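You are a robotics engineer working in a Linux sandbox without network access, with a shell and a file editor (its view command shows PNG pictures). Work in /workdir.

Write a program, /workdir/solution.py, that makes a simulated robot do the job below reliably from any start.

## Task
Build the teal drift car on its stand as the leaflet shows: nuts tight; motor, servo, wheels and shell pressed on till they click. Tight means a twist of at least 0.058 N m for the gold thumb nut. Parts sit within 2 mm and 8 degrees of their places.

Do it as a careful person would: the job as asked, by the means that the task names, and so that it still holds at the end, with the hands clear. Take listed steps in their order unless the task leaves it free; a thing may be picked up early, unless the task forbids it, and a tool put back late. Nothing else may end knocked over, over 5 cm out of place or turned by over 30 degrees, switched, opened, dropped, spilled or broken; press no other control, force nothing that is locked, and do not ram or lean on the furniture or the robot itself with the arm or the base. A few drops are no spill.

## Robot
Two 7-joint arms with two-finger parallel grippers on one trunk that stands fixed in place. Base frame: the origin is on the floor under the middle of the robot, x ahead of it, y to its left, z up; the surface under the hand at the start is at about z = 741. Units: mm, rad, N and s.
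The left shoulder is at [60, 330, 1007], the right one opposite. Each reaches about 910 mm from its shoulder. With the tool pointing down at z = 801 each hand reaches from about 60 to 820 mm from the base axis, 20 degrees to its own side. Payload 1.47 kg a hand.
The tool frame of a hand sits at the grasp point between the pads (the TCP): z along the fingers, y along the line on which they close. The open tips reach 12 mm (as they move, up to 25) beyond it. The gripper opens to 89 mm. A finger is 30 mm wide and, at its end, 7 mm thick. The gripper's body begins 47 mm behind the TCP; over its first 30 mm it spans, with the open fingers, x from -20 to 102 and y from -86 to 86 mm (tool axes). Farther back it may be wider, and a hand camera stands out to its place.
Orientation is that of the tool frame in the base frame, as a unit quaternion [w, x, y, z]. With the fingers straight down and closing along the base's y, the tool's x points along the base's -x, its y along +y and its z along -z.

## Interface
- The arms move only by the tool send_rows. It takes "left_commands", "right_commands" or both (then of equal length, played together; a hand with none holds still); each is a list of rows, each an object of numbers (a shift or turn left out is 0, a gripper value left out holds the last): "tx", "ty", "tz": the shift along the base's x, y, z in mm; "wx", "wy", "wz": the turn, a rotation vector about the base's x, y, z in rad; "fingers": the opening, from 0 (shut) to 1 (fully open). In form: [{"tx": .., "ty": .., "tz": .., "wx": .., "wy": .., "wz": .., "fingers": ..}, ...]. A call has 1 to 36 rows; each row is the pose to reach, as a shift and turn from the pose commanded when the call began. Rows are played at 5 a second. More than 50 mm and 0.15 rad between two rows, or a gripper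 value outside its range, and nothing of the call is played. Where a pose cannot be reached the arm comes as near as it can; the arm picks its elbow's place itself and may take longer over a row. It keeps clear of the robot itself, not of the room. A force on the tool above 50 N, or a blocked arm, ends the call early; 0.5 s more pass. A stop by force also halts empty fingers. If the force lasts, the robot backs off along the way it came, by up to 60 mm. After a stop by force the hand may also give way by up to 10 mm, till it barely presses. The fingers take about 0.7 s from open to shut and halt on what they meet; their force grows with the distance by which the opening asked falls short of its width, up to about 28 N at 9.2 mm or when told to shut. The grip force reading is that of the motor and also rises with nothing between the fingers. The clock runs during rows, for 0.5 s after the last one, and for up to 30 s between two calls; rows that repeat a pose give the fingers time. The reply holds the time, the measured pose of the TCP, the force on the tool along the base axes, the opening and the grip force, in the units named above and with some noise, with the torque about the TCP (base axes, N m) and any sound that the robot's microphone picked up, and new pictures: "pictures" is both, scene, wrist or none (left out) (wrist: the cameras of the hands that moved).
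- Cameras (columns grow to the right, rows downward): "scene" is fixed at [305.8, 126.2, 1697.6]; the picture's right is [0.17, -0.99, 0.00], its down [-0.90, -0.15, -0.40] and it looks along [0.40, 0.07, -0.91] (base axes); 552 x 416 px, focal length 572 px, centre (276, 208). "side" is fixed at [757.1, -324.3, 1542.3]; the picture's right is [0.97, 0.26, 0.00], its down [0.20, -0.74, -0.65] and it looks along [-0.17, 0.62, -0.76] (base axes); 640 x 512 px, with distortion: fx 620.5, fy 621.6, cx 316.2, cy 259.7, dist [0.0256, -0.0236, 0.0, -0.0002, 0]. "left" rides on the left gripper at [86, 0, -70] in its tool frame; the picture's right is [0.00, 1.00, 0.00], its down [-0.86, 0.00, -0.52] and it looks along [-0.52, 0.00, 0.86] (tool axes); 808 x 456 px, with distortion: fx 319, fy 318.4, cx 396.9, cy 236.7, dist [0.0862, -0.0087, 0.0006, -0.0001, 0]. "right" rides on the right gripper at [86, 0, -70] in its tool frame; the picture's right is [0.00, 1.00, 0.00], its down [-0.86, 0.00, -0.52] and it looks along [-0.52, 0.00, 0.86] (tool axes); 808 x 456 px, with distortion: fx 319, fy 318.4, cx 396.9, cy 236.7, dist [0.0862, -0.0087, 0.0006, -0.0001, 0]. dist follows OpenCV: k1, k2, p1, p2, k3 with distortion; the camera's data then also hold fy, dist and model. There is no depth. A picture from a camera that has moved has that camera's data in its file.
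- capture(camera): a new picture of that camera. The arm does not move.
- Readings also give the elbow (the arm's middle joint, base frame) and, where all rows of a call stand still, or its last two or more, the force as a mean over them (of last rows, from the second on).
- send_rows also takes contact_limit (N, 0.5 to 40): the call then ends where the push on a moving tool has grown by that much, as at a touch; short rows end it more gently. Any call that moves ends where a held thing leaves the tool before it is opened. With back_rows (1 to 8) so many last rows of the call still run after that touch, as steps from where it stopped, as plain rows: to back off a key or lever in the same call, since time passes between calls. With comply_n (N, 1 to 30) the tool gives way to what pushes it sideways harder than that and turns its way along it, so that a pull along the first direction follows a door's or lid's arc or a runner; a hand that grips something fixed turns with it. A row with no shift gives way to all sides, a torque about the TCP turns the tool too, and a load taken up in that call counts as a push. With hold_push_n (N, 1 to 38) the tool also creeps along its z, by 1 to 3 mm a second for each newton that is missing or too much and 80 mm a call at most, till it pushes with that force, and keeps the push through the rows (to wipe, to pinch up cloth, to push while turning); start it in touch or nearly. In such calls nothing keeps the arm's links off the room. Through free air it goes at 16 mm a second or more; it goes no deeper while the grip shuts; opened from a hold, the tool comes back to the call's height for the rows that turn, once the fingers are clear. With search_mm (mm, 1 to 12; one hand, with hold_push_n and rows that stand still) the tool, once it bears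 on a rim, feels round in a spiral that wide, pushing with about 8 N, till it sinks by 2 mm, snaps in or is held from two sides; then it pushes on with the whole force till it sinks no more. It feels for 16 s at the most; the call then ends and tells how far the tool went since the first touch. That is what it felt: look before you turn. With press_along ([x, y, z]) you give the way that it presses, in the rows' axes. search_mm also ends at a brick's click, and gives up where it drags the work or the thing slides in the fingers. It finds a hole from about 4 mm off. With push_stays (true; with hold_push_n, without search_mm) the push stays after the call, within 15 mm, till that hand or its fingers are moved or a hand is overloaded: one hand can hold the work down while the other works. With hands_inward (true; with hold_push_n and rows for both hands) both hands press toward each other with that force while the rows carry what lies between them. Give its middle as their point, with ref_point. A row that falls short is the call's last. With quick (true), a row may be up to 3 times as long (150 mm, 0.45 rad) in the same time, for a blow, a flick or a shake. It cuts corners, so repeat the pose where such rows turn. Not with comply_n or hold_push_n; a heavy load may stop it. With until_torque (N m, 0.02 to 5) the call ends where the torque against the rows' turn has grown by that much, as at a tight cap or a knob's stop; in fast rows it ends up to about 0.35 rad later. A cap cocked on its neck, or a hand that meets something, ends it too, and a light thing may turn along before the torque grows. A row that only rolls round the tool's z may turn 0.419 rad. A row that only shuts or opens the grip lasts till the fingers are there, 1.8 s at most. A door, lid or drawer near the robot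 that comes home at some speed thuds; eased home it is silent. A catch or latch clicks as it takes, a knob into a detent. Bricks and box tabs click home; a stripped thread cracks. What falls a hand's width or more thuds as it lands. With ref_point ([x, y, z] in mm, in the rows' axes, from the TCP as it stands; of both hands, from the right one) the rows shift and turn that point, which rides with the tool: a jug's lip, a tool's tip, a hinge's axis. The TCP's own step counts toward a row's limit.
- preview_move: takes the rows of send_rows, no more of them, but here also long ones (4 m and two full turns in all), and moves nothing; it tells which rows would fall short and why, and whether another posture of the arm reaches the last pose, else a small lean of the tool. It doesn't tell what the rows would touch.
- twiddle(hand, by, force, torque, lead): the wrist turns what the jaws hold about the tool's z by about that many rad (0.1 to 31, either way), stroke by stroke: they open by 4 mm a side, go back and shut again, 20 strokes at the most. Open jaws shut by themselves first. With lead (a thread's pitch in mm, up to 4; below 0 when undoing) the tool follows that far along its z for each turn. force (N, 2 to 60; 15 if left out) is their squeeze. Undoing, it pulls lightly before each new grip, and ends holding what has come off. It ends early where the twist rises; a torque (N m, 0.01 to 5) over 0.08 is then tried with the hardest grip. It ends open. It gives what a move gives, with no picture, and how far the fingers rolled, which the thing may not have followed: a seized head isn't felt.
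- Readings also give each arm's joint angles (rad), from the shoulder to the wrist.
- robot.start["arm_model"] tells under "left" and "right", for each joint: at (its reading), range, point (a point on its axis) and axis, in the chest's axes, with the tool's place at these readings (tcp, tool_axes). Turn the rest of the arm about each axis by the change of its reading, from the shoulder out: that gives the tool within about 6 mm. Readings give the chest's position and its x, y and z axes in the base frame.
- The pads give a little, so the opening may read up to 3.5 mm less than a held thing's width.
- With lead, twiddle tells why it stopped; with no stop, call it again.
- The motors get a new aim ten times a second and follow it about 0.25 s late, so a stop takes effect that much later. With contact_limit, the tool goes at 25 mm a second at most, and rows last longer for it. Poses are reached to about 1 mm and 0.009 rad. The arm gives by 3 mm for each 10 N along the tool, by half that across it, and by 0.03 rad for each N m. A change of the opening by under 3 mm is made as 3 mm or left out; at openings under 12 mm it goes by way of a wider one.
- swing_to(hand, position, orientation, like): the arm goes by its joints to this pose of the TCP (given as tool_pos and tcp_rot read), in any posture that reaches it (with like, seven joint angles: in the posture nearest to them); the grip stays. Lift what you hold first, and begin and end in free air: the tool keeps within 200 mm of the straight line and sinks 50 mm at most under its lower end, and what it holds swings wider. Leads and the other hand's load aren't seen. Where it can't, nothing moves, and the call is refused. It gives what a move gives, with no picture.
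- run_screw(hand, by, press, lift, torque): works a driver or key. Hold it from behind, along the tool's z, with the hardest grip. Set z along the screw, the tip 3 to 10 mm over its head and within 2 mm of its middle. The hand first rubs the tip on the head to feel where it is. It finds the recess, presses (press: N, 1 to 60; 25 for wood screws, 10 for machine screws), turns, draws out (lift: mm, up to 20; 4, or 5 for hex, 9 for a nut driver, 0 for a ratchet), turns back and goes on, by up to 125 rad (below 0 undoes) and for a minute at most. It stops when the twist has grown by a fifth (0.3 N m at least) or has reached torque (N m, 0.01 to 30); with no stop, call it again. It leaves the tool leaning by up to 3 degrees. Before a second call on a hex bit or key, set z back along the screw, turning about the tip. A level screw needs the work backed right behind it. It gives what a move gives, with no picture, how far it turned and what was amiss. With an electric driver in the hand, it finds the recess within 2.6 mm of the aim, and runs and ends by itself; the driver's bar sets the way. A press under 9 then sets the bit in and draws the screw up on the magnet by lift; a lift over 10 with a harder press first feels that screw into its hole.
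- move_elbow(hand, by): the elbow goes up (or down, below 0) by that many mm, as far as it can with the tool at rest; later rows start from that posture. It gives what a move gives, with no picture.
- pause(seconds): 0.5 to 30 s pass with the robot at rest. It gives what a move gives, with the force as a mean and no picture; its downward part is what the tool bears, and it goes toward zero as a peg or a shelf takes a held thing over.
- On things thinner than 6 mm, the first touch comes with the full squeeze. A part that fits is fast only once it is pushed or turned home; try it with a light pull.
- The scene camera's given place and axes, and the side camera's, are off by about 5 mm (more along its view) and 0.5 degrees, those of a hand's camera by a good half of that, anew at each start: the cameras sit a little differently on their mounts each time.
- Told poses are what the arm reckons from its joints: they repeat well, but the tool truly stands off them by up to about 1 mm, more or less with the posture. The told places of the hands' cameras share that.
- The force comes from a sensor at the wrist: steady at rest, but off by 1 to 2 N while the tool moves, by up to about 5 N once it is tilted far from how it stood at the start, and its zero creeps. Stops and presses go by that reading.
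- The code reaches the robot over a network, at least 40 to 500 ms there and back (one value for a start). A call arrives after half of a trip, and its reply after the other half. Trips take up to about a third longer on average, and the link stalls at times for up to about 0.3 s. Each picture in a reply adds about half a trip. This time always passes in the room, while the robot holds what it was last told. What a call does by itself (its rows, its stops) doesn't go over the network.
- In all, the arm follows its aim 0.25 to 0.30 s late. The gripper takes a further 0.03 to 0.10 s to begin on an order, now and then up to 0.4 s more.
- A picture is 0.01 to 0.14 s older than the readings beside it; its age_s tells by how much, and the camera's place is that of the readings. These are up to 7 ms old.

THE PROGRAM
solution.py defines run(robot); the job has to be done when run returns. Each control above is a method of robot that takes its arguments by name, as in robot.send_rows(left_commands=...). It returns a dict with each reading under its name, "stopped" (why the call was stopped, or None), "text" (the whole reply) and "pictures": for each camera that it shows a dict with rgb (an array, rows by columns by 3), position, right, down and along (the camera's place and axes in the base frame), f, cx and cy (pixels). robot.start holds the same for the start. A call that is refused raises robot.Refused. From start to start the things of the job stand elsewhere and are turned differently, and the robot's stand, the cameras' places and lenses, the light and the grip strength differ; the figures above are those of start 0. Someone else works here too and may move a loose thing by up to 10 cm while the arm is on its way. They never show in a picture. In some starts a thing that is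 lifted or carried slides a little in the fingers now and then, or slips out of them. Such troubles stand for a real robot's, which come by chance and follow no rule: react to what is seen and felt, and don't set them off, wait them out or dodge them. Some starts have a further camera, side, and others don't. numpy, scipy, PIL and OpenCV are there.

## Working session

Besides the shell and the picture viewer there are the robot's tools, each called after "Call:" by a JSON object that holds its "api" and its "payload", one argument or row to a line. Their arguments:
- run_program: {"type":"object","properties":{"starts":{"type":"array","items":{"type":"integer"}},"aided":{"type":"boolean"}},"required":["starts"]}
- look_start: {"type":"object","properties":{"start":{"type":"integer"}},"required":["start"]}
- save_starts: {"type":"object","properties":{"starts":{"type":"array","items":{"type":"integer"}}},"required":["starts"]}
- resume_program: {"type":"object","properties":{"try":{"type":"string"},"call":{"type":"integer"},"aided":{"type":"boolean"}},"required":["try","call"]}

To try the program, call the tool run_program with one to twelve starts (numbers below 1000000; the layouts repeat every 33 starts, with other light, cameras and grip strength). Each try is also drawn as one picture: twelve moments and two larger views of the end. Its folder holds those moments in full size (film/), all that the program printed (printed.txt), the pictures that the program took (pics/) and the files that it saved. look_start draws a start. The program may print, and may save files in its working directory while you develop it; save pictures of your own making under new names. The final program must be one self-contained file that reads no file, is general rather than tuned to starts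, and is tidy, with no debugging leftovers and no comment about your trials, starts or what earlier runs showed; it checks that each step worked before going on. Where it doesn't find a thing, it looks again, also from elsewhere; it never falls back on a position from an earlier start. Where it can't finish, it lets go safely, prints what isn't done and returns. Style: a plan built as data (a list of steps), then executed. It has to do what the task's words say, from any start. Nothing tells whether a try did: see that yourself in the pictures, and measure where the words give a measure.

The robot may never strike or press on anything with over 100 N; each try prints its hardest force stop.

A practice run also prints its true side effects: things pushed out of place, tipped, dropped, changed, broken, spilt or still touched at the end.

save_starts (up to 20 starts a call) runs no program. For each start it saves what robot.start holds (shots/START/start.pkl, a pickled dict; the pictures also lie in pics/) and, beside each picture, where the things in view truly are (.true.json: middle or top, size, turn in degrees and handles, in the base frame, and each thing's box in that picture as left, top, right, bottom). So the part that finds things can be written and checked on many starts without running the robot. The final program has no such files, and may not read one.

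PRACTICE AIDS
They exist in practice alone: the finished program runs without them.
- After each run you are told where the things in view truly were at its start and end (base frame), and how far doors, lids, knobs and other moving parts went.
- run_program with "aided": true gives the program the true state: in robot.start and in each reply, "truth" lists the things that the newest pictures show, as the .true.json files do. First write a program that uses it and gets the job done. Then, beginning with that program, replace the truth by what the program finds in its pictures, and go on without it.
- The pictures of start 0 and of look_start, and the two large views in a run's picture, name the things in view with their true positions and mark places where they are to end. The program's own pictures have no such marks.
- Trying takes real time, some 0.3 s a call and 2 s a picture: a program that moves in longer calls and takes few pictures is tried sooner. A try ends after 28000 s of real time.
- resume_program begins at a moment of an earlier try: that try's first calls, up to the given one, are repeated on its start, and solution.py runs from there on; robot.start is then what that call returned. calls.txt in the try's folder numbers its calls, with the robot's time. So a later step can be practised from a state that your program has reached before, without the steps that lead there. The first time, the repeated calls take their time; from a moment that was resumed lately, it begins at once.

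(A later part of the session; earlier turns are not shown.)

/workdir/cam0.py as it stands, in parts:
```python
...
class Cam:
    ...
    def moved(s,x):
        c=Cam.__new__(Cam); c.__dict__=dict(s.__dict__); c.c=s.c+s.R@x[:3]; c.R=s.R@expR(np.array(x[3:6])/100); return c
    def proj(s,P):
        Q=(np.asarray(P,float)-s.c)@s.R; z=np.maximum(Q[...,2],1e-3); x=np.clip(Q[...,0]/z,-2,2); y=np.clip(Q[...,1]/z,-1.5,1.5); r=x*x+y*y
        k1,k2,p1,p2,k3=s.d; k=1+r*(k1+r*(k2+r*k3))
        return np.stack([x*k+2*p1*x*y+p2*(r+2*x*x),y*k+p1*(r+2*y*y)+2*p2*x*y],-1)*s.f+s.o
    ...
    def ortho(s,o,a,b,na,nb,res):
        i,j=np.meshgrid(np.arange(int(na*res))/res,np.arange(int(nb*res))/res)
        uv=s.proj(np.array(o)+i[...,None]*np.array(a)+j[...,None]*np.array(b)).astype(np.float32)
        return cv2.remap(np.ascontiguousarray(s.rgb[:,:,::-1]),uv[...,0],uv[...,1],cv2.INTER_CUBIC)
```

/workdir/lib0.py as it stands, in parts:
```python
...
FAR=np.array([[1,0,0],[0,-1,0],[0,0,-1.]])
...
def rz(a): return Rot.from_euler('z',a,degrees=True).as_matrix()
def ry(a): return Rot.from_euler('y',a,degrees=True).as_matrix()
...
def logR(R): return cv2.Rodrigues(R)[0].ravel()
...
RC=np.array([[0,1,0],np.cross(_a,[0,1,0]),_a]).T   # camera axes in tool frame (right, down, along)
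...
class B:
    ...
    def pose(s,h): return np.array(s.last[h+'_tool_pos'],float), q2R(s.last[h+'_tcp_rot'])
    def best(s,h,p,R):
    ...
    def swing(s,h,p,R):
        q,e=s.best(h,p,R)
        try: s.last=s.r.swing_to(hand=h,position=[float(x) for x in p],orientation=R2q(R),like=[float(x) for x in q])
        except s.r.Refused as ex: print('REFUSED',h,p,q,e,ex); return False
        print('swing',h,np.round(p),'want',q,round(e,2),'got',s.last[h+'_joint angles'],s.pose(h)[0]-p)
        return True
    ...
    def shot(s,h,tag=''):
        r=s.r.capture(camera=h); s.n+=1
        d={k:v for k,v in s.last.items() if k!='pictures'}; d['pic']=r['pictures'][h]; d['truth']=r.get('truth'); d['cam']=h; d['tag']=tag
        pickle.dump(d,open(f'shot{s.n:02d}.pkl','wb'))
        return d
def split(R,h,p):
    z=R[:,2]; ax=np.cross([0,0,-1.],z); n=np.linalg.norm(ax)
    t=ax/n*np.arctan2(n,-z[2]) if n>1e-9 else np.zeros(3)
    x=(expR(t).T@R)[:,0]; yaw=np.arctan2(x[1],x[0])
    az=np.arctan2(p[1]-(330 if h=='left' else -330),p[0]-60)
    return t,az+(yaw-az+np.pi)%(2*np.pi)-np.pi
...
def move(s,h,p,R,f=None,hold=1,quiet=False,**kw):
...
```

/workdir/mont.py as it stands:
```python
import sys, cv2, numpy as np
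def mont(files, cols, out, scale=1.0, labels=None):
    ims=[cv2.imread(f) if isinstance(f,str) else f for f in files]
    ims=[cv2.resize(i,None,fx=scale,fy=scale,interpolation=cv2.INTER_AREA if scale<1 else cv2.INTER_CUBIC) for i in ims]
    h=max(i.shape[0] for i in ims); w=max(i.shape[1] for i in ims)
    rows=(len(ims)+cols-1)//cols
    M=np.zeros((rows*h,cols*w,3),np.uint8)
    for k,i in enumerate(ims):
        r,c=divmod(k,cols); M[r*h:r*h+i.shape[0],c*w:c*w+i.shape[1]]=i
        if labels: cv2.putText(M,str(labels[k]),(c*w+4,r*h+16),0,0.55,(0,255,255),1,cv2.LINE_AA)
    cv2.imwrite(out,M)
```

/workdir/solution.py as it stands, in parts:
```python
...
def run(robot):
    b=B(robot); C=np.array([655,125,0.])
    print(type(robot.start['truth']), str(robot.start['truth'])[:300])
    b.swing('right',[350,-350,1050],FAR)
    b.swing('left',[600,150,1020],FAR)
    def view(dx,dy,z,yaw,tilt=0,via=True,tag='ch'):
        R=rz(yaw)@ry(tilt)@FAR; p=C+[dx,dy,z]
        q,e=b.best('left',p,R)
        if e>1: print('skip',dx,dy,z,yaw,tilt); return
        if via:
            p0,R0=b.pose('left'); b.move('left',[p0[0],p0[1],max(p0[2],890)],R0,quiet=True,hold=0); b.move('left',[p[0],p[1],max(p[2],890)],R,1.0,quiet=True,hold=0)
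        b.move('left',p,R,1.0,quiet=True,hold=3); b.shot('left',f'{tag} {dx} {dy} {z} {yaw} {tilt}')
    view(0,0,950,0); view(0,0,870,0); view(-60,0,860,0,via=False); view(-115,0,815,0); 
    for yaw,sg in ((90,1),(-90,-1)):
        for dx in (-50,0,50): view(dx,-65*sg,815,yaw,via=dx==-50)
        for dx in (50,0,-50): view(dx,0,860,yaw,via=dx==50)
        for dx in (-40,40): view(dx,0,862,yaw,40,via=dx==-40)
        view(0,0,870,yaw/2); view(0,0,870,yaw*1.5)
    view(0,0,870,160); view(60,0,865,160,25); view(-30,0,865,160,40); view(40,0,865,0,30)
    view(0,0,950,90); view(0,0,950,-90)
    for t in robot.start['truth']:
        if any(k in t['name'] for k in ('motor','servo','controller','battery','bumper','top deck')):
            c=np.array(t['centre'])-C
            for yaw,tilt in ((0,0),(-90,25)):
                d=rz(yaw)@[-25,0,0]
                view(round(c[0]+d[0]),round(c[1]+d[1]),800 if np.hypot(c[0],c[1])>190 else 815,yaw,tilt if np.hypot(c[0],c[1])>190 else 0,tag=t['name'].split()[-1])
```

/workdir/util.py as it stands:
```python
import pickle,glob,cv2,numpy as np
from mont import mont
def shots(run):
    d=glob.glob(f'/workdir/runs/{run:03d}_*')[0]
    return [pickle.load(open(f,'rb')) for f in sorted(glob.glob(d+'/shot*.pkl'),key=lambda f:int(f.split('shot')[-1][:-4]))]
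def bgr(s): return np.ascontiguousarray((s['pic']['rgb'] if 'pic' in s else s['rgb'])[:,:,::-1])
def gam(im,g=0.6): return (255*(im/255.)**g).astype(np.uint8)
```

View /workdir/v/m.png

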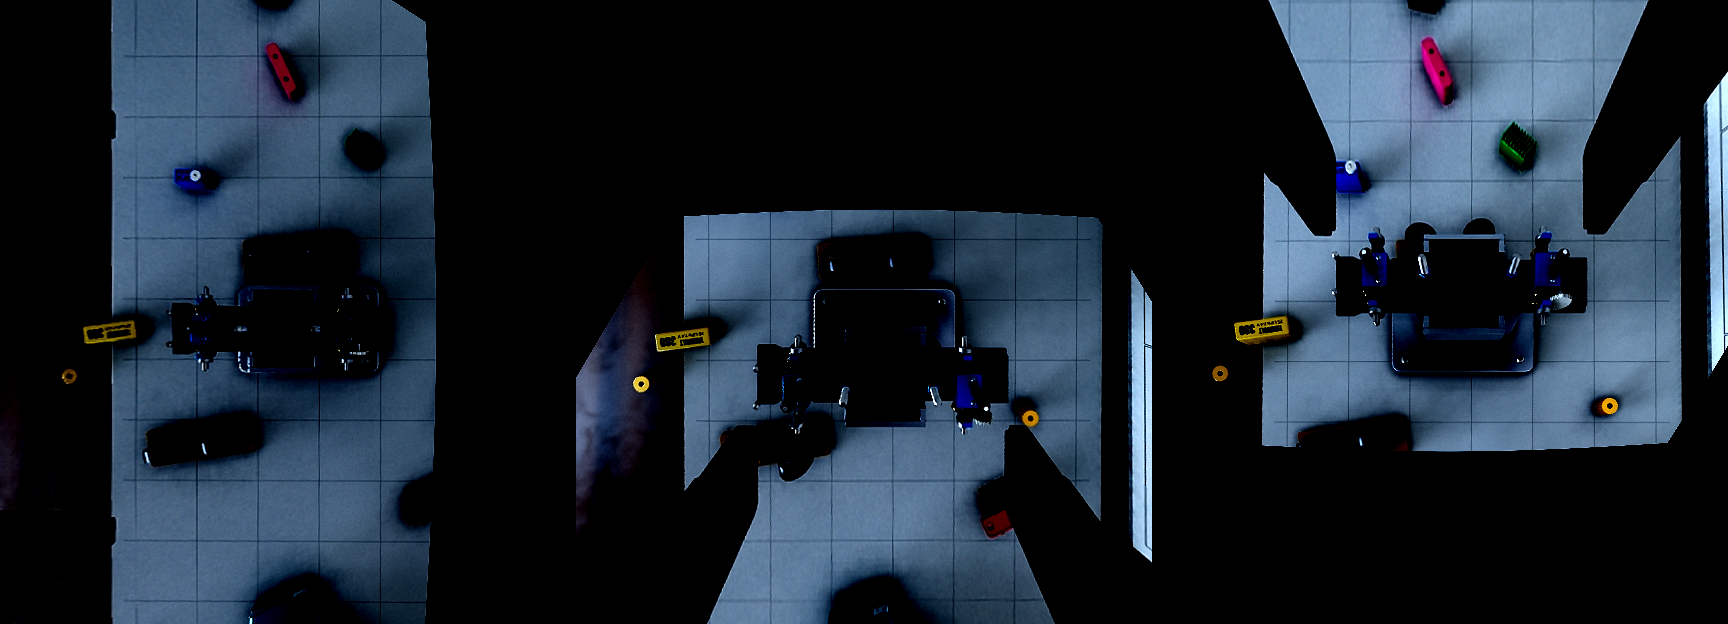

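```bash
cd /workdir; cat > gridcal.py <<'E'
from util import *
from cam0 import *
from scipy.optimize import least_squares
def ridge(rgb):
    g=rgb.astype(np.float32).mean(2); bg=cv2.medianBlur(rgb,9).astype(np.float32); b=bg.mean(2)
    r=(b-cv2.GaussianBlur(g,(0,0),0.7))/(b+1)
    lv=np.percentile(b,70)
    ok=(b>0.7*lv)&((bg.max(2)-bg.min(2))/b<0.2)&(cv2.dilate(b,np.ones((7,7)))-cv2.erode(b,np.ones((7,7)))<0.12*b)
    return r*ok, ok
def gridpts(g,I,ax,t):
    # g: x0,y0,angle(1/100 rad),spacing,z
    a=np.where(ax==0,I*g[3],t); b=np.where(ax==0,t,I*g[3]); c,s=np.cos(g[2]/100),np.sin(g[2]/100)
    return np.c_[g[0]+a*c-b*s,g[1]+a*s+b*c,np.full(len(a),g[4])]
def calibrate(cams,g0,verbose=True,free=True):
    L=[(i,0,t) for i in range(-3,4) for t in np.arange(-330,330,5.) if 8<t%50<42]+[(i,1,t) for i in range(-7,7) for t in np.arange(-155,160,5.) if 8<t%50<42]
    I,ax,t=np.array(L).T; RR=[ridge(c.rgb) for c in cams]; N=len(cams)
    he=np.zeros(6); g=np.array(g0,float); per=np.zeros((N,6))
    for it,w in enumerate((6,4,2.5,1.5,1.5,1.0)):
        obs=[]
        for k,c0 in enumerate(cams):
            c=c0.moved(he).moved(per[k]); P=gridpts(g,I,ax,t); uv=c.proj(P); tg=c.proj(gridpts(g,I,ax,t+.1))-uv
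            dep=(P-c.c)@c.R[:,2]; rng=np.linalg.norm(P-c.c,axis=1)
            m=(dep>30)&(uv[:,0]>8)&(uv[:,0]<800)&(uv[:,1]>8)&(uv[:,1]<448)&(rng<380)
            idx=np.where(m)[0]; uv=uv[m]; tg=tg[m]; tg/=np.linalg.norm(tg,axis=1)[:,None]; n=np.c_[-tg[:,1],tg[:,0]]
            s=np.linspace(-1,1,41)[None]*(w*319/dep[m]+1)[:,None]; pr=0
            for o in (-2,-1,0,1,2):
                q=uv[:,None]+s[...,None]*n[:,None]+o*tg[:,None]; pr=pr+mc(RR[k][0],[q[...,1],q[...,0]],order=1)/5
            j=pr.argmax(1); a=np.arange(len(j)); good=(pr[a,j]>0.02)&(j>1)&(j<39)
            ww=np.maximum(pr-0.5*pr[a,j][:,None],0)*(abs(s-s[a,j][:,None])<2); sm=(ww*s).sum(1)/(ww.sum(1)+1e-9)
            obs.append((idx[good],(uv+sm[:,None]*n)[good],n[good]))
        def res(k,he,g,p):
            idx,q,n=obs[k]; return ((cams[k].moved(he).moved(p).proj(gridpts(g,I[idx],ax[idx],t[idx]))-q)*n).sum(1)
        for gn in range(4):
            n=11+6*N; H=np.zeros((n,n)); b=np.zeros(n); rs=[]
            for k in range(N):
                x=np.r_[he,g,per[k]]; f=lambda x:res(k,x[:6],x[6:11],x[11:]); r=f(x); rs.append(r)
                J=np.array([(f(x+1e-3*e)-r)/1e-3 for e in np.eye(17)]).T; sc=max(0.15,w*0.3 if it<3 else 0.2); wt=1/(1+(r/sc)**2)/0.3**2
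                ii=np.r_[0:11,11+6*k:17+6*k]; H[np.ix_(ii,ii)]+=J.T@(J*wt[:,None]); b[ii]+=J.T@(wt*r)
            pw=np.r_[np.ones(6)*.01,0,0,0,1e4,1e-2 if it>2 else 1,np.tile([4,4,4,100,100,100],N)*(1 if it>1 and free else 1e4)]
            x=np.r_[he,g,per.ravel()]; x0=np.r_[np.zeros(6),g0,np.zeros(6*N)]
            x=x-np.linalg.solve(H+np.diag(pw+1e-9),b+pw*(x-x0)); he,g,per=x[:6],x[6:11],x[11:].reshape(N,6)
        r=np.concatenate(rs)
        if verbose: print(w,len(r),'mad',np.median(abs(r)).round(3),he,g)
    return he,g,per
if __name__=='__main__':
    S=shots(5); cams=[Cam(s['pic']) for s in S]
    he,g,per=calibrate(cams,[662,151,0,50,742])
    print('in tool',RC@he[:3],RC@he[3:]*0.573)
    for s,c,p in zip(S,cams,per): print(s['tag'].ljust(24),c.R@p[:3],c.R@p[3:]*10, 'tcp', c.R@p[:3]+np.cross(c.R@p[3:]/100,s['left_tool_pos']-c.c))
    pickle.dump((he,g,per),open('cal5.pkl','wb'))
E
python3 gridcal.py
```

```text
6 7063 mad 0.659 [ 0.3  -1.13  0.38 -0.68  0.26  0.01] [664.51 150.06   0.01  50.64 742.05]
4 7268 mad 0.708 [ 0.23 -1.37  0.63 -0.78  0.31  0.01] [664.63 150.03   0.03  50.62 742.09]
2.5 7266 mad 0.352 [ 0.29 -1.62  2.92 -0.73  0.22  0.11] [664.59 149.8   -0.11  50.01 742.31]
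1.5 7302 mad 0.279 [ 0.27 -1.75  2.92 -0.86  0.23  0.1 ] [664.43 149.8   -0.11  50.01 742.42]
1.5 7247 mad 0.25 [ 0.28 -1.63  2.83 -0.87  0.23  0.09] [664.41 149.77  -0.12  50.01 742.6 ]
1.0 7156 mad 0.233 [ 0.3  -1.51  2.78 -0.86  0.23  0.1 ] [664.39 149.73  -0.13  50.01 742.72]
in tool [-0.15  0.3   3.16] [-0.14 -0.49 -0.02]
ch 0 0 950 0 0           [-0.41 -0.3   0.44] [ 0.3  -3.11 -0.34] tcp [-0.19 -0.25  0.17]
ch 0 0 870 0 0           [ 0.08 -0.23  1.28] [ 0.21 -3.36 -0.17] tcp [ 0.32 -0.2   0.99]
ch -60 0 860 0 0         [ 0.82 -0.19  1.37] [ 0.47 -3.49 -0.07] tcp [ 1.07 -0.15  1.07]
ch -115 0 815 0 0        [ 1.94 -0.03  2.06] [ 0.62 -3.38 -0.42] tcp [2.18 0.05 1.77]
ch -50 -65 815 90 0      [ 0.71 -0.37 -0.19] [-0.5   0.84  0.8 ] tcp [ 0.72 -0.4  -0.15]
ch 0 -65 815 90 0        [-0.1  -0.19 -0.07] [-0.86  0.84 -0.09] tcp [-0.17 -0.25  0.01]
ch 50 -65 815 90 0       [-1.27  0.03 -0.03] [-1.35 -0.04 -0.51] tcp [-1.31 -0.06  0.08]
ch 50 0 860 90 0         [-1.33  0.11 -0.54] [-2.88 -0.03 -0.73] tcp [-1.39 -0.09 -0.29]
ch 0 0 860 90 0          [ 0.08  0.28 -0.58] [-2.68  0.74 -1.31] tcp [-0.08  0.1  -0.35]
ch -50 0 860 90 0        [ 1.27  0.04 -0.72] [-1.81  1.52  0.08] tcp [ 1.17 -0.09 -0.56]
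ch -40 0 862 90 40       [ 0.49 -0.4  -0.45] [ 1.75 -0.5   0.3 ] tcp [ 0.52 -0.41 -0.64]
ch 40 0 862 90 40        [-0.98 -0.38 -0.3 ] [ 2.11 -0.14 -0.51] tcp [-1.04 -0.38 -0.53]
ch 0 0 870 45.0 0        [-0.45 -0.37 -0.65] [-1.9  -0.53 -1.69] tcp [-0.51 -0.4  -0.57]
ch 0 0 870 135.0 0       [-0.11 -0.03  0.13] [-0.94  0.26  2.25] tcp [0.01 0.04 0.18]
ch -50 65 815 -90 0      [1.02 0.61 0.07] [ 0.49  0.61 -0.13] tcp [0.99 0.64 0.12]
ch 0 65 815 -90 0        [0.12 0.34 0.04] [ 0.94 -0.08  0.21] tcp [0.1  0.41 0.12]
ch 50 65 815 -90 0       [-1.41  0.51  0.25] [-0.18 -0.55  0.38] tcp [-1.4   0.5   0.23]
ch 50 0 860 -90 0        [-1.41  0.01 -0.57] [2.54 0.06 0.12] tcp [-1.42  0.18 -0.36]
ch 0 0 860 -90 0         [-0.38 -0.26 -0.77] [ 3.49  0.03 -0.54] tcp [-0.34 -0.02 -0.47]
ch -50 0 860 -90 0       [ 1.27 -0.29 -0.89] [ 2.88  1.7  -0.36] tcp [ 1.18 -0.09 -0.65]
ch -40 0 862 -90 40      [ 0.68  0.27 -0.48] [-1.89  0.23  0.05] tcp [ 0.68  0.27 -0.69]
ch 0 0 870 -45.0 0       [-0.41 -0.11  0.57] [0.41 0.09 2.66] tcp [-0.58 -0.25  0.6 ]
ch 0 0 870 -135.0 0      [ 0.59  0.52 -0.97] [ 2.48  1.89 -0.37] tcp [ 0.48  0.67 -0.94]
ch -30 0 865 160 40      [-0.85  0.43  0.99] [0.19 3.52 0.3 ] tcp [-0.84  0.46  0.62]
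```

```bash
cd /workdir; python3 - <<'E'
s=open('gridcal.py').read()
s=s.replace("a=np.where(ax==0,I*g[3],t); b=np.where(ax==0,t,I*g[3])","a=np.where(ax==0,I*g[3],t); b=np.where(ax==0,t,I*g[5])")
s=s.replace("n=11+6*N","n=12+6*N").replace("x[6:11],x[11:]","x[6:12],x[12:]").replace("np.eye(17)","np.eye(18)").replace("np.r_[0:11,11+6*k:17+6*k]","np.r_[0:12,12+6*k:18+6*k]")
s=s.replace("0,0,0,1e4,1e-2 if it>2 else 1,","0,0,0,0,1e-2 if it>2 else 1,0,").replace("[662,151,0,50,742]","[664,150,0,51,742,50]")
open('gridcal.py','w').write(s)
E
python3 gridcal.py
```

```text
6 7314 mad 0.147 [ 0.31 -0.9   0.09 -0.56  0.26  0.03] [664.78 150.01   0.    51.16 741.73  50.58]
4 7268 mad 0.148 [ 0.3  -0.91  0.1  -0.56  0.27  0.03] [664.78 150.01   0.01  51.16 741.72  50.58]
2.5 7258 mad 0.067 [ 0.39 -0.75 -0.09 -0.54  0.19  0.12] [664.78 150.07  -0.13  51.17 741.91  50.58]
1.5 7261 mad 0.065 [ 0.38 -0.76 -0.07 -0.54  0.19  0.12] [664.78 150.08  -0.12  51.18 741.86  50.58]
1.5 7259 mad 0.065 [ 0.38 -0.76 -0.07 -0.54  0.19  0.12] [664.79 150.08  -0.12  51.18 741.86  50.58]
1.0 7257 mad 0.065 [ 0.38 -0.76 -0.07 -0.54  0.19  0.12] [664.78 150.08  -0.12  51.18 741.86  50.58]
in tool [0.69 0.38 0.33] [-0.13 -0.31  0.  ]
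ch 0 0 950 0 0           [-0.04 -0.23 -0.03] [ 0.29  0.07 -0.19] tcp [-0.05 -0.2  -0.02]
ch 0 0 870 0 0           [-0.   -0.09 -0.14] [0.02 0.01 0.04] tcp [-0.   -0.09 -0.14]
ch -60 0 860 0 0         [-0.06 -0.05 -0.21] [ 0.17  0.41 -0.33] tcp [-0.09 -0.01 -0.17]
ch -115 0 815 0 0        [-0.    0.12  0.02] [ 0.39  0.12 -0.09] tcp [-0.01  0.16  0.03]
ch -50 -65 815 90 0      [-0.23  0.05 -0.07] [ 0.78  0.21 -0.12] tcp [-0.26  0.11 -0.14]
ch 0 -65 815 90 0        [ 0.01  0.01 -0.02] [0.77 0.34 0.05] tcp [-0.01  0.06 -0.08]
ch 50 -65 815 90 0       [-0.06  0.   -0.07] [ 0.54 -0.02  0.18] tcp [-0.05  0.04 -0.11]
ch 50 0 860 90 0         [-0.04 -0.12  0.24] [ 0.23 -0.06 -0.08] tcp [-0.04 -0.1   0.22]
ch 0 0 860 90 0          [0.07 0.12 0.16] [ 0.19  0.   -0.03] tcp [0.07 0.13 0.14]
ch -50 0 860 90 0        [0.06 0.15 0.06] [ 0.41  0.44 -0.09] tcp [0.02 0.18 0.02]
ch -40 0 862 90 40       [-0.25 -0.02 -0.13] [-0.74 -0.2   0.47] tcp [-0.2  -0.01 -0.05]
ch 40 0 862 90 40        [ 0.   -0.    0.02] [-0.22  0.05  0.26] tcp [ 0.03 -0.    0.05]
ch 0 0 870 45.0 0        [ 0.19 -0.05  0.04] [ 0.52  0.01 -0.17] tcp [ 0.18 -0.    0.01]
ch 0 0 870 135.0 0       [ 0.14 -0.02  0.03] [ 0.18  0.02 -0.23] tcp [ 0.13 -0.02  0.02]
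ch -50 65 815 -90 0      [0.06 0.18 0.08] [-0.29  0.09  0.17] tcp [0.04 0.16 0.06]
ch 0 65 815 -90 0        [0.26 0.11 0.05] [0.06 0.   0.16] tcp [0.25 0.11 0.06]
ch 50 65 815 -90 0       [-0.11  0.02  0.18] [-0.21 -0.17 -0.05] tcp [-0.09  0.01  0.16]
ch 50 0 860 -90 0        [-0.03 -0.23  0.22] [0.4 0.3 0.1] tcp [-0.06 -0.2   0.26]
ch 0 0 860 -90 0         [-0.13 -0.07  0.01] [0.63 0.2  0.08] tcp [-0.15 -0.02  0.06]
ch -50 0 860 -90 0       [ 0.06 -0.06 -0.1 ] [ 0.01  0.38 -0.  ] tcp [ 0.03 -0.06 -0.1 ]
ch -40 0 862 -90 40      [ 0.07 -0.02 -0.12] [0.39 0.25 0.61] tcp [ 0.   -0.02 -0.08]
ch 0 0 870 -45.0 0       [-0.21  0.14  0.07] [-0.02  0.04  0.05] tcp [-0.21  0.14  0.07]
ch 0 0 870 -135.0 0      [ 0.06 -0.02 -0.15] [ 0.5   0.24 -0.06] tcp [ 0.05  0.02 -0.14]
ch -30 0 865 160 40      [ 0.18  0.06 -0.15] [-0.48 -0.52 -0.43] tcp [ 0.16  0.02 -0.08]
```

```bash
cd /workdir
cat > meas.py <<'E'
from util import *
from cam0 import *
def load(run,cal):
    S=shots(run); he,g,per=pickle.load(open(cal,'rb'))
    return [Cam(s['pic']).moved(he).moved(p) for s,p in zip(S,per)]
def sheet(c,O,a,b,ra,rb,res=8,g=0.65,step=10):
    O=np.array(O,float);a=np.array(a,float);b=np.array(b,float)
    im=gam(c.ortho(O+a*ra[0]+b*rb[1],a,-b,ra[1]-ra[0],rb[1]-rb[0],res),g); ov=im.copy()
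    for v in range(int(np.ceil(ra[0]/step))*step,ra[1],step):
        x=int((v-ra[0])*res); cv2.line(ov,(x,0),(x,im.shape[0]),(0,255,255),1); cv2.putText(im,str(v),(x+2,12),0,0.45,(0,0,255),1);cv2.putText(ov,str(v),(x+2,12),0,0.45,(0,0,255),1)
    for v in range(int(np.ceil(rb[0]/step))*step,rb[1],step):
        y=int((rb[1]-v)*res); cv2.line(ov,(0,y),(im.shape[1],y),(0,255,255),1); cv2.putText(im,str(v),(2,y-2),0,0.45,(0,0,255),1);cv2.putText(ov,str(v),(2,y-2),0,0.45,(0,0,255),1)
    return cv2.addWeighted(im,0.7,ov,0.3,0)
E
python3 -c "
from meas import *
C=load(5,'cal5.pkl'); O=[655.5,125,797]
ims=[sheet(C[i],O,[1,0,0],[0,0,1],(-85,85),(-12,36),11) for i in (10,20)]
ims+=[sheet(C[i],np.add(O,[0,0,5]),[1,0,0],[0,1,0],(-85,85),(-36,36),11) for i in (8,)]
cv2.imwrite('v/m.png',np.vstack(ims))
"
```

```text
(no output)
```

View /workdir/v/m.png

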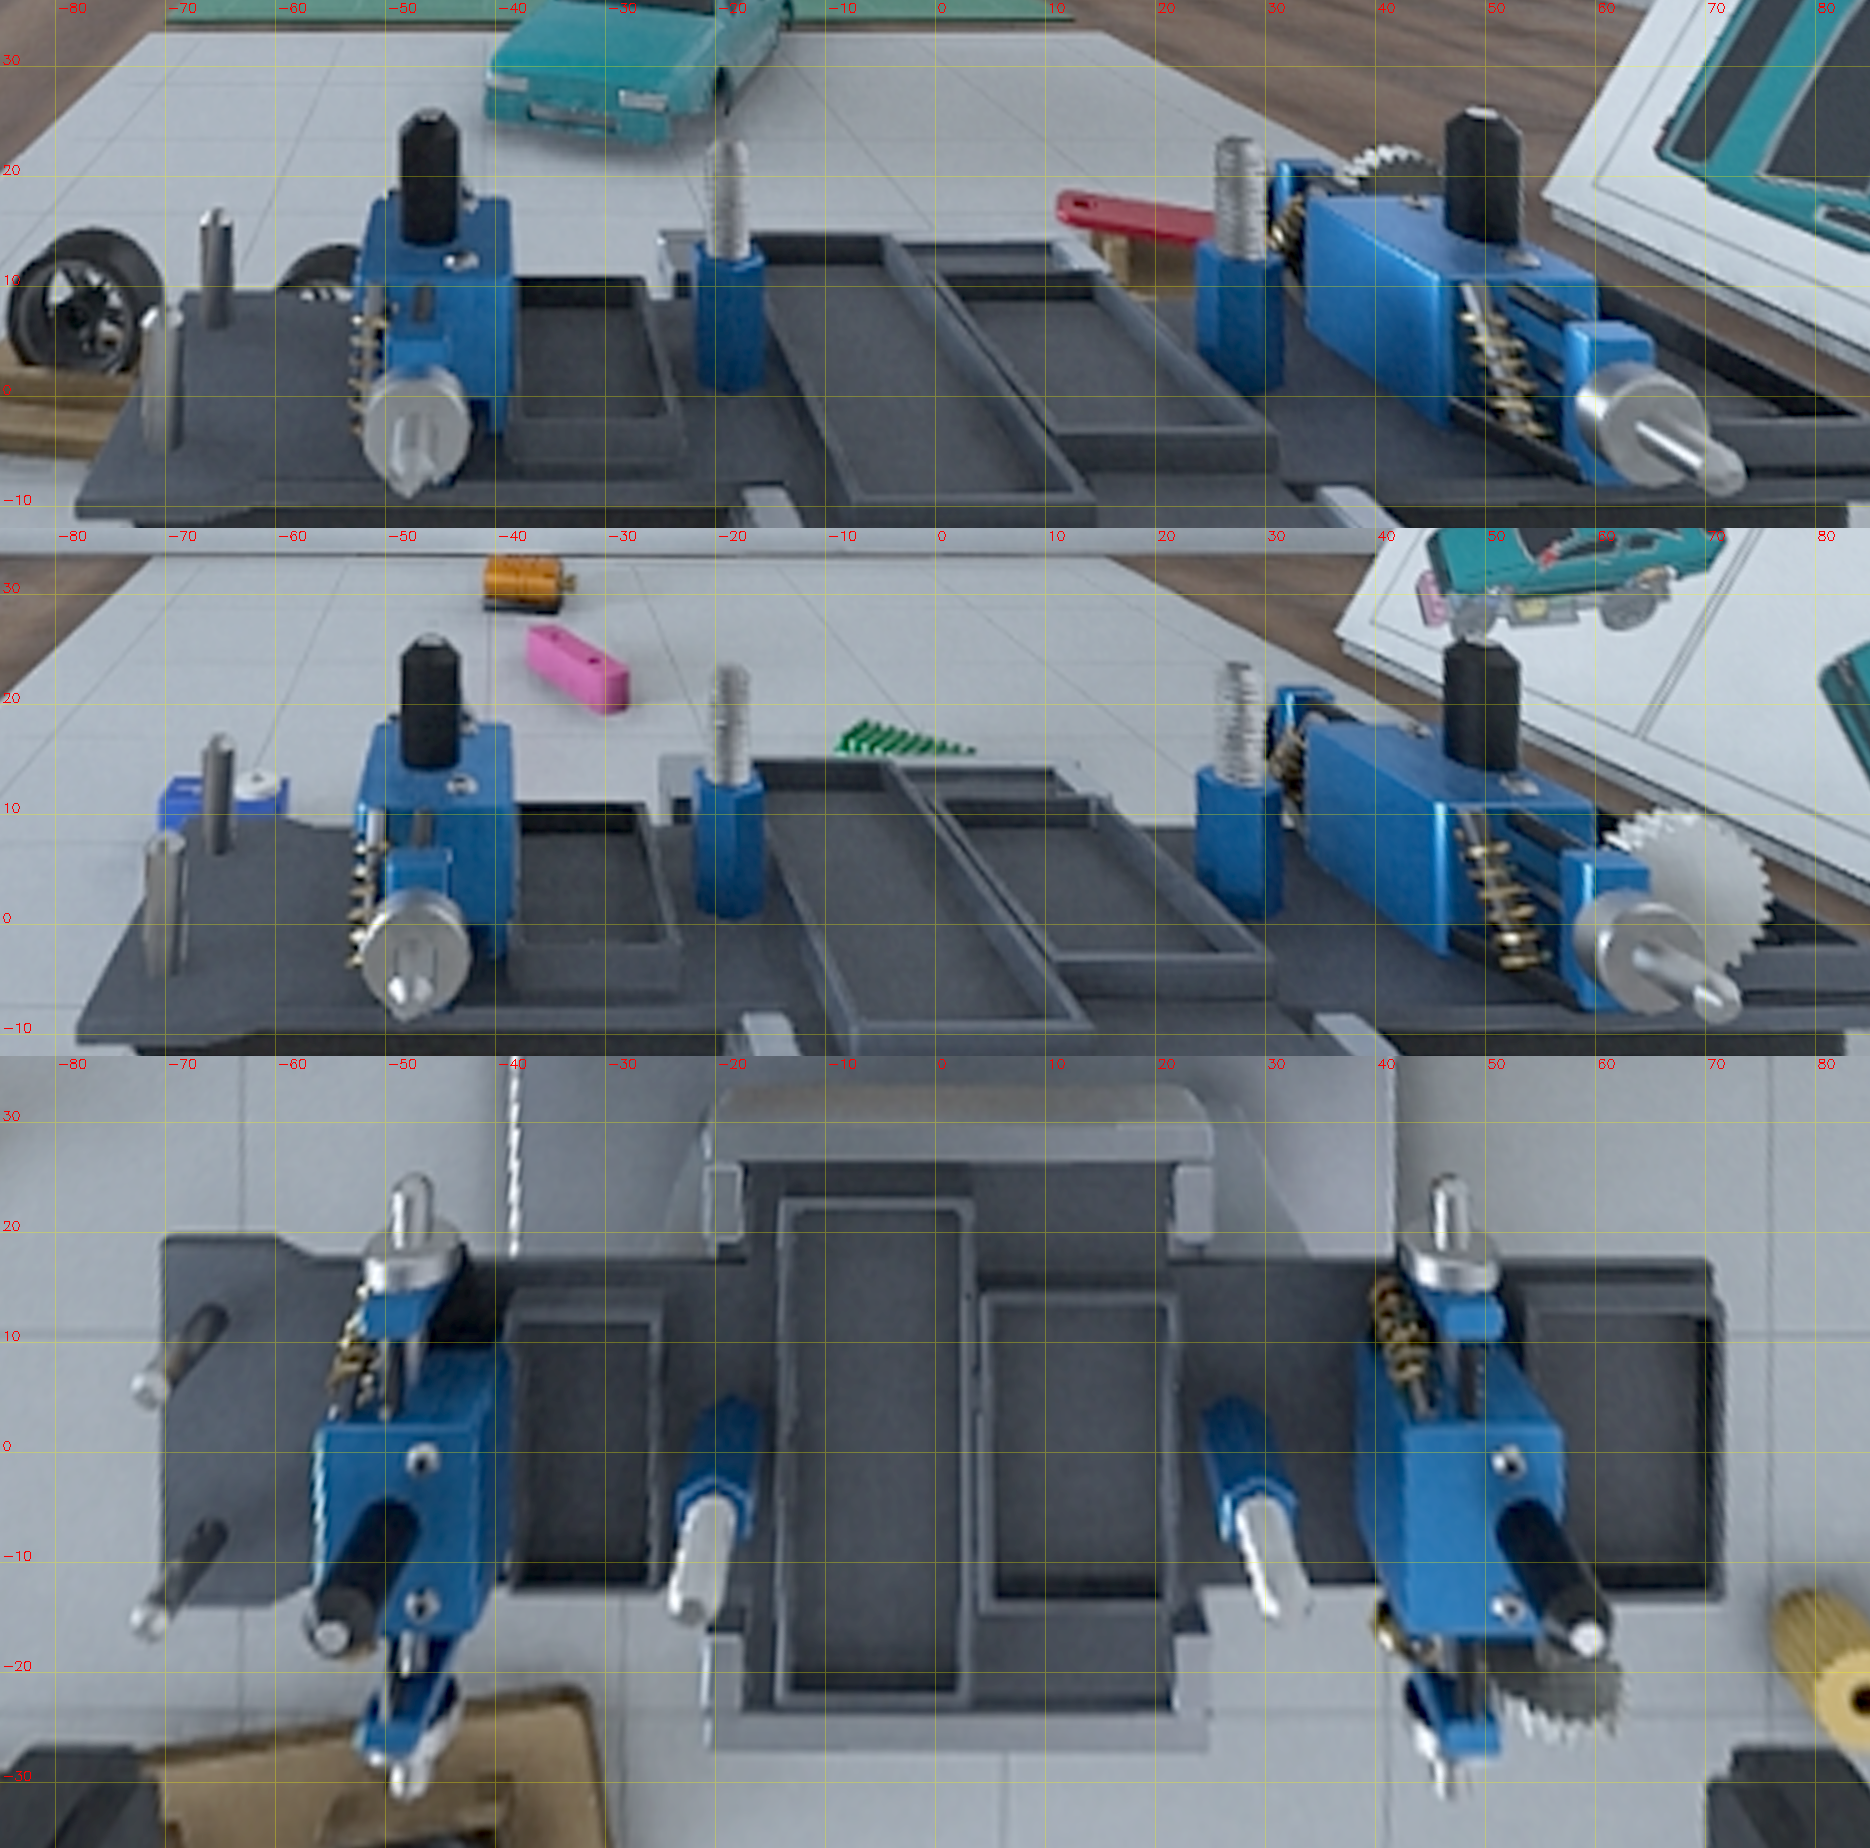

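```bash
cd /workdir; cat > exp.py <<'E'
def run(robot):
    b=B(robot); C=np.array([655,125,0.])
    b.swing('right',[350,-350,1050],FAR)
    b.swing('left',[600,200,950],FAR)
    def raw(rows,**kw):
        b.last=robot.send_rows(left_commands=[dict(zip(['tx','ty','tz','wx','wy','wz','fingers'],map(float,r))) for r in rows],**kw); return b.last
    def rep(tag,cmd):
        p,R=b.pose('left'); print(tag,p-cmd,1000*logR(R@FAR.T),b.last['left_wrist_force'],b.last['left_gripper_width'],b.last['stopped'],b.last['time_s'])
    cmd=np.array([600,200,950.]); rep('start',cmd)
    for d in [(0,0,0),(0,0,0),(0,0,-40),(0,0,0),(.3,0,0),(.3,0,0),(-.3,0,0),(-.3,0,0),(0,.3,0),(0,.3,0),(0,-.3,0),(0,-.3,0),(0,0,-10),(0,0,-10),(0,0,10),(30,0,0),(-30,0,0),(0,30,0),(0,-30,0),(0,0,-1),(0,0,-1)]:
        raw([list(d)+[0,0,0]]*2); cmd+=d; rep(str(d),cmd)
    b.last=robot.pause(seconds=2); rep('pause',cmd)
    for f in (1,0.5,0.3,0.15,0):
        b.move('left',[560,330,780],FAR,f,hold=4,quiet=True)
        r=raw([[0,0,-k*2,0,0,0] for k in range(1,18)],contact_limit=2); print('touch',f,r['left_tool_pos'],r['left_wrist_force'],r['left_gripper_width'],r['stopped'])
    print(r['text'])
    def view(c,z,yaw,tilt,back,tag):
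        R=rz(yaw)@ry(tilt)@FAR; p=np.r_[np.array(c[:2])+(rz(yaw)@[-back,0,0])[:2],z]
        q,e=b.best('left',p,R)
        if e>1: print('skip',tag,yaw,tilt); return
        p0,R0=b.pose('left'); b.move('left',[p0[0],p0[1],870],R0,quiet=True,hold=0); b.move('left',[p[0],p[1],870],R,1.0,quiet=True,hold=0)
        b.move('left',p,R,1.0,quiet=True,hold=2); b.shot('left',f'{tag} {yaw} {tilt}')
    T={t['name'].split()[-1]:t['centre'] for t in robot.start['truth']}
    for yaw,tilt,back in ((-120,0,60),(-104,25,-10),(-14,25,-10),(-14,0,60)): view(T['motor'],790,yaw,tilt,back,'motor')
    for yaw,tilt,back in ((0,0,60),(90,25,-10),(25,25,-10)): view(T['bumper'],790,yaw,tilt,back,'bumper')
    for yaw,tilt,back in ((50,0,60),(50,25,-10)): view(T['controller'],795,yaw,tilt,back,'esc')
    for yaw,tilt,back in ((90,0,0),(135,25,-10)): view(T['servo'],790,yaw,tilt,back,'servo')
    for yaw,tilt,back in ((90,0,60),(90,25,-10),(-90,25,-10)): view(T['battery'],790,yaw,tilt,back,'battery')
    for yaw,tilt,back in ((-90,0,20),(-81,25,-10),(-140,25,-10)): view([568,32],800,yaw,tilt,back,'wheels')
    for yaw,tilt,back in ((-64,-25,40),(-20,-25,40),(0,-30,0)): view(T['deck'],800,yaw,tilt,back,'deck')
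E
cat lib0.py exp.py > solution.py
```

```text
(no output)
```

Call:
{"api": "run_program", "payload": {
  "starts": [9],
  "aided": true
}}

```text
start 9: the program ran to its end; ended at 177 s after 115 calls; force stops 1, the hardest at 50 N; side effects: none; picture: runs/006_start9/film.png
truly, at the start (base frame, mm): green speed controller middle [702.0, 273.0, 747.0], turned 139.0 degrees; yellow battery middle [499.0, 123.0, 747.0], turned -172.0 degrees; pink foam bumper middle [636.0, 335.0, 747.0], turned -65.0 degrees; red top deck middle [761.0, -12.0, 754.0], turned -64.0 degrees; orange kit motor middle [627.0, 402.0, 750.0], turned -14.0 degrees; blue steering servo middle [564.0, 247.0, 749.0], turned -1.0 degrees; gold thumb nut middle [465.0, 87.0, 746.0], turned 121.0 degrees; gold thumb nut middle [772.0, 61.0, 748.0], turned 174.0 degrees; white-spoked kit wheel middle [626.0, 185.0, 758.0], turned 4.0 degrees; white-spoked kit wheel middle [670.0, 187.0, 758.0], turned 4.0 degrees; white-spoked kit wheel middle [547.0, 29.0, 758.0], turned -171.0 degrees; white-spoked kit wheel middle [590.0, 36.0, 758.0], turned -171.0 degrees; teal body shell middle [669.0, -159.0, 764.0], turned -155.0 degrees; green start lamp middle [540.0, -340.0, 755.0], turned -81.0 degrees; red start lamp middle [608.0, -310.0, 755.0], turned -84.0 degrees; wheel rack middle [568.0, 32.0, 746.0], turned -81.0 degrees
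truly, at the end (base frame, mm): green speed controller middle [702.0, 273.0, 747.0], turned 139.0 degrees; yellow battery middle [499.0, 123.0, 747.0], turned -172.0 degrees; pink foam bumper middle [636.0, 335.0, 747.0], turned -65.0 degrees; red top deck middle [761.0, -12.0, 754.0], turned -64.0 degrees; orange kit motor middle [627.0, 402.0, 750.0], turned -14.0 degrees; blue steering servo middle [564.0, 247.0, 749.0], turned -1.0 degrees; gold thumb nut middle [465.0, 87.0, 746.0], turned 121.0 degrees; gold thumb nut middle [772.0, 61.0, 748.0], turned 174.0 degrees; white-spoked kit wheel middle [626.0, 185.0, 758.0], turned 4.0 degrees; white-spoked kit wheel middle [670.0, 187.0, 758.0], turned 4.0 degrees; white-spoked kit wheel middle [547.0, 29.0, 758.0], turned -171.0 degrees; white-spoked kit wheel middle [590.0, 36.0, 758.0], turned -171.0 degrees; teal body shell middle [669.0, -159.0, 764.0], turned -155.0 degrees; deck rest middle [761.0, -12.0, 747.0], turned -64.0 degrees; kit chassis middle [655.0, 125.0, 810.0], turned -90.0 degrees; wheel rack middle [568.0, 32.0, 746.0], turned -81.0 degrees
61, -0.651, -0.005, 2.374, -0.003, 1.417, -0.068]
right_elbow: [-75.1, -321.9, 1272.0]
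left joints allow a turn about the tool's z of: [3.665, -3.665]
chest position: [-0.0, -0.1, 1007.2]
chest axes: [[1.0, 0.0, 0.0], [0.0, 1.0, 0.0], [0.0, 0.0, 1.0]]
stopped in row 9 (left hand): the force on the tool changed by as much as was asked; the commanded pose now lies on the row's line, as far along as the tool got
move left [657. 454. 870.] err [-39.4 -59.8   6.9] 0.886 stopped in row 11 (left hand): the arm was blocked (forearm on something outside); the commanded pose is now the measured one [-0.086, 0.382, -0.031, 1.812, 0.012, 0.932, -1.328] [0.0, 0.3, 0.1] 88.8
move left [657. 454. 790.] err [-34.3 -51.3  74.8] 0.762 stopped in row 3 (left hand): the arm was blocked; the commanded pose is now the measured one [-0.113, 0.421, -0.016, 1.791, 0.002, 0.918, -1.463] [0.3, 0.0, 0.1] 88.8
move left [569. 417. 870.] err [  5.9 -13.1   4.5] 0.064 None [0.084, 0.274, -0.23, 1.983, 0.04, 0.888, -0.466] [10.1, -16.7, 2.0] 88.1
move left [569. 417. 790.] err [  7.5 -11.9  79.1] 0.075 stopped in row 2 (left hand): the force on the tool passed its limit at 50 N (the readings are from after the stop); the commanded pose is now the measured one [0.101, 0.274, -0.239, 2.005, 0.014, 0.843, -0.429] [0.7, -0.8, 0.0] 88.8
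move left [636. 345. 870.] err [  1.  -11.8   2.7] 0.019 stopped in row 15 (left hand): the arm was blocked (forearm on something outside); the commanded pose is now the measured one [0.07, 0.527, -0.283, 1.646, 0.627, 1.164, 1.063] [-0.7, 0.2, 0.3] 88.8
move left [636. 345. 790.] err [ 1.5 -6.4 31.4] 0.013 stopped in row 3 (left hand): the arm was blocked; the commanded pose is now the measured one [0.054, 0.606, -0.264, 1.674, 0.668, 1.073, 1.002] [-0.4, -0.2, 0.2] 88.8
move left [638. 339. 870.] err [  0.5  -0.3 -35.5] 0.003 stopped in row 2 (left hand): the arm was blocked; the commanded pose is now the measured one [0.058, 0.583, -0.267, 1.67, 0.656, 1.093, 1.018] [-0.7, 0.1, 0.4] 88.8
move left [708. 281. 870.] err [-45.4 -63.1   6.1] 0.45 stopped in row 1 (left hand): the arm was blocked; the commanded pose is now the measured one [-0.272, 0.646, 0.607, 1.525, -0.408, 1.089, 1.279] [0.3, 0.6, -0.3] 88.8
move left [708. 281. 795.] err [-38.8 -52.7  68.6] 0.386 stopped in row 3 (left hand): the arm was blocked (forearm on something outside); the commanded pose is now the measured one [-0.218, 0.681, 0.501, 1.461, -0.297, 1.11, 1.185] [0.1, 0.6, 0.0] 88.8
```

```bash
cd /workdir; head -32 runs/006_start9/printed.txt; python3 -c "
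from util import *
S=shots(6)
mont([gam(bgr(s),0.75)[0:400,170:630] for s in S],5,'v/m.png',0.85,[f'{i} '+s['tag'] for i,s in enumerate(S)])
"
```

```text
swing right [ 350 -350 1050] want [-0.07 -0.65 -0.    2.37 -0.    1.42 -0.07] 0.0 got [-0.063, -0.651, -0.005, 2.374, -0.003, 1.417, -0.066] [ 0.1 -0.3 -0.3]
swing left [600 200 950] want [ 0.24  0.3  -0.    1.71  0.    1.13  0.24] 0.0 got [0.26, 0.3, -0.028, 1.709, 0.01, 1.133, 0.23] [ 0.6 -0.1 -0.3]
start [ 0.6 -0.1 -0.3] [-2.  0.  2.] [0.0, 0.2, 0.0] 88.8 None 8.4
(0, 0, 0) [ 0.3 -0.3  0. ] [-2.  0.  0.] [0.0, 0.0, 0.0] 88.8 None 9.5
(0, 0, 0) [ 0.3 -0.3  0. ] [-2.  0.  0.] [0.0, 0.1, 0.1] 88.8 None 10.7
(0, 0, -40) [ 0.2 -0.5 -0.4] [-2.  0.  0.] [0.0, -0.1, 0.2] 88.8 None 11.8
(0, 0, 0) [ 0.3 -0.4  0. ] [-2.  0.  0.] [0.0, -0.1, 0.2] 88.8 None 13.0
(0.3, 0, 0) [ 0.  -0.4  0. ] [-2.  0.  0.] [0.0, -0.1, 0.2] 88.8 None 14.2
(0.3, 0, 0) [-0.3 -0.4  0. ] [-2.  0.  0.] [-0.1, -0.1, 0.1] 88.8 None 15.3
(-0.3, 0, 0) [ 0.  -0.4  0. ] [-2.  0.  0.] [0.1, 0.0, 0.2] 88.8 None 16.5
(-0.3, 0, 0) [ 0.3 -0.4  0. ] [-2.  0.  0.] [-0.1, -0.2, 0.2] 88.8 None 17.6
(0, 0.3, 0) [ 0.2  0.5 -0.2] [-2.  0.  0.] [0.1, 0.0, 0.2] 88.8 None 18.8
(0, 0.3, 0) [ 0.2  0.1 -0.2] [-2.  0.  0.] [0.1, 0.0, 0.2] 88.8 None 20.0
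(0, -0.3, 0) [ 0.2  0.4 -0.2] [-2.  0.  0.] [0.1, 0.0, 0.1] 88.8 None 21.1
(0, -0.3, 0) [ 0.1 -0.4 -0.1] [-2.  0.  0.] [0.2, 0.1, 0.3] 88.8 None 22.3
(0, 0, -10) [-0.3 -0.2  0.4] [-2.  0. -2.] [0.3, 0.0, 0.2] 88.8 None 23.5
(0, 0, -10) [-0.4  0.3  0.3] [-2.  0.  0.] [0.0, 0.0, 0.1] 88.8 None 24.6
(0, 0, 10) [0.  0.7 0.1] [-2.  0.  0.] [0.0, 0.1, 0.0] 88.8 None 25.8
(30, 0, 0) [-0.5  0.2 -0.3] [-2.  0.  0.] [0.2, 0.1, 0.2] 88.8 None 27.1
(-30, 0, 0) [ 0.   0.2 -0.4] [-2.  0.  0.] [0.2, 0.1, 0.0] 88.8 None 28.2
(0, 30, 0) [-0.1  0.3  0.3] [-2.  0.  0.] [0.3, 0.2, 0.0] 88.8 None 29.4
(0, -30, 0) [ 0.  -0.5  0.3] [-2.  0.  0.] [0.0, -0.1, -0.2] 88.8 None 30.6
(0, 0, -1) [-0.1  0.  -0.1] [-2.  0.  0.] [0.2, 0.1, 0.2] 88.8 None 31.7
(0, 0, -1) [-0.1 -0.2  0.2] [-2.  0.  0.] [0.1, 0.1, 0.1] 88.8 None 32.9
pause [-0.1 -0.2  0.3] [-2.  0.  0.] [0.1, -0.1, 0.1] 88.8 None 35.6
touch 1 [560.2, 330.0, 754.4] [0.3, 0.0, 0.1] 88.8 stopped in row 14 (left hand): the force on the tool changed by as much as was asked; the commanded pose now lies on the row's line, as far along as the tool got
touch 0.5 [560.1, 330.0, 765.9] [-0.1, 0.1, 0.3] 44.9 stopped in row 9 (left hand): the force on the tool changed by as much as was asked; the commanded pose now lies on the row's line, as far along as the tool got
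touch 0.3 [559.7, 329.9, 767.2] [0.1, 0.0, 0.5] 26.9 stopped in row 9 (left hand): the force on the tool changed by as much as was asked; the commanded pose now lies on the row's line, as far along as the tool got
touch 0.15 [560.1, 330.2, 767.0] [0.0, 0.0, 0.3] 13.7 stopped in row 8 (left hand): the force on the tool changed by as much as was asked; the commanded pose now lies on the row's line, as far along as the tool got
touch 0 [560.0, 330.1, 766.4] [0.3, 0.0, 0.2] 0.0 stopped in row 9 (left hand): the force on the tool changed by as much as was asked; the commanded pose now lies on the row's line, as far along as the tool got
time_s: 58.6
left_tool_pos: [560.0, 330.1, 766.4]
```

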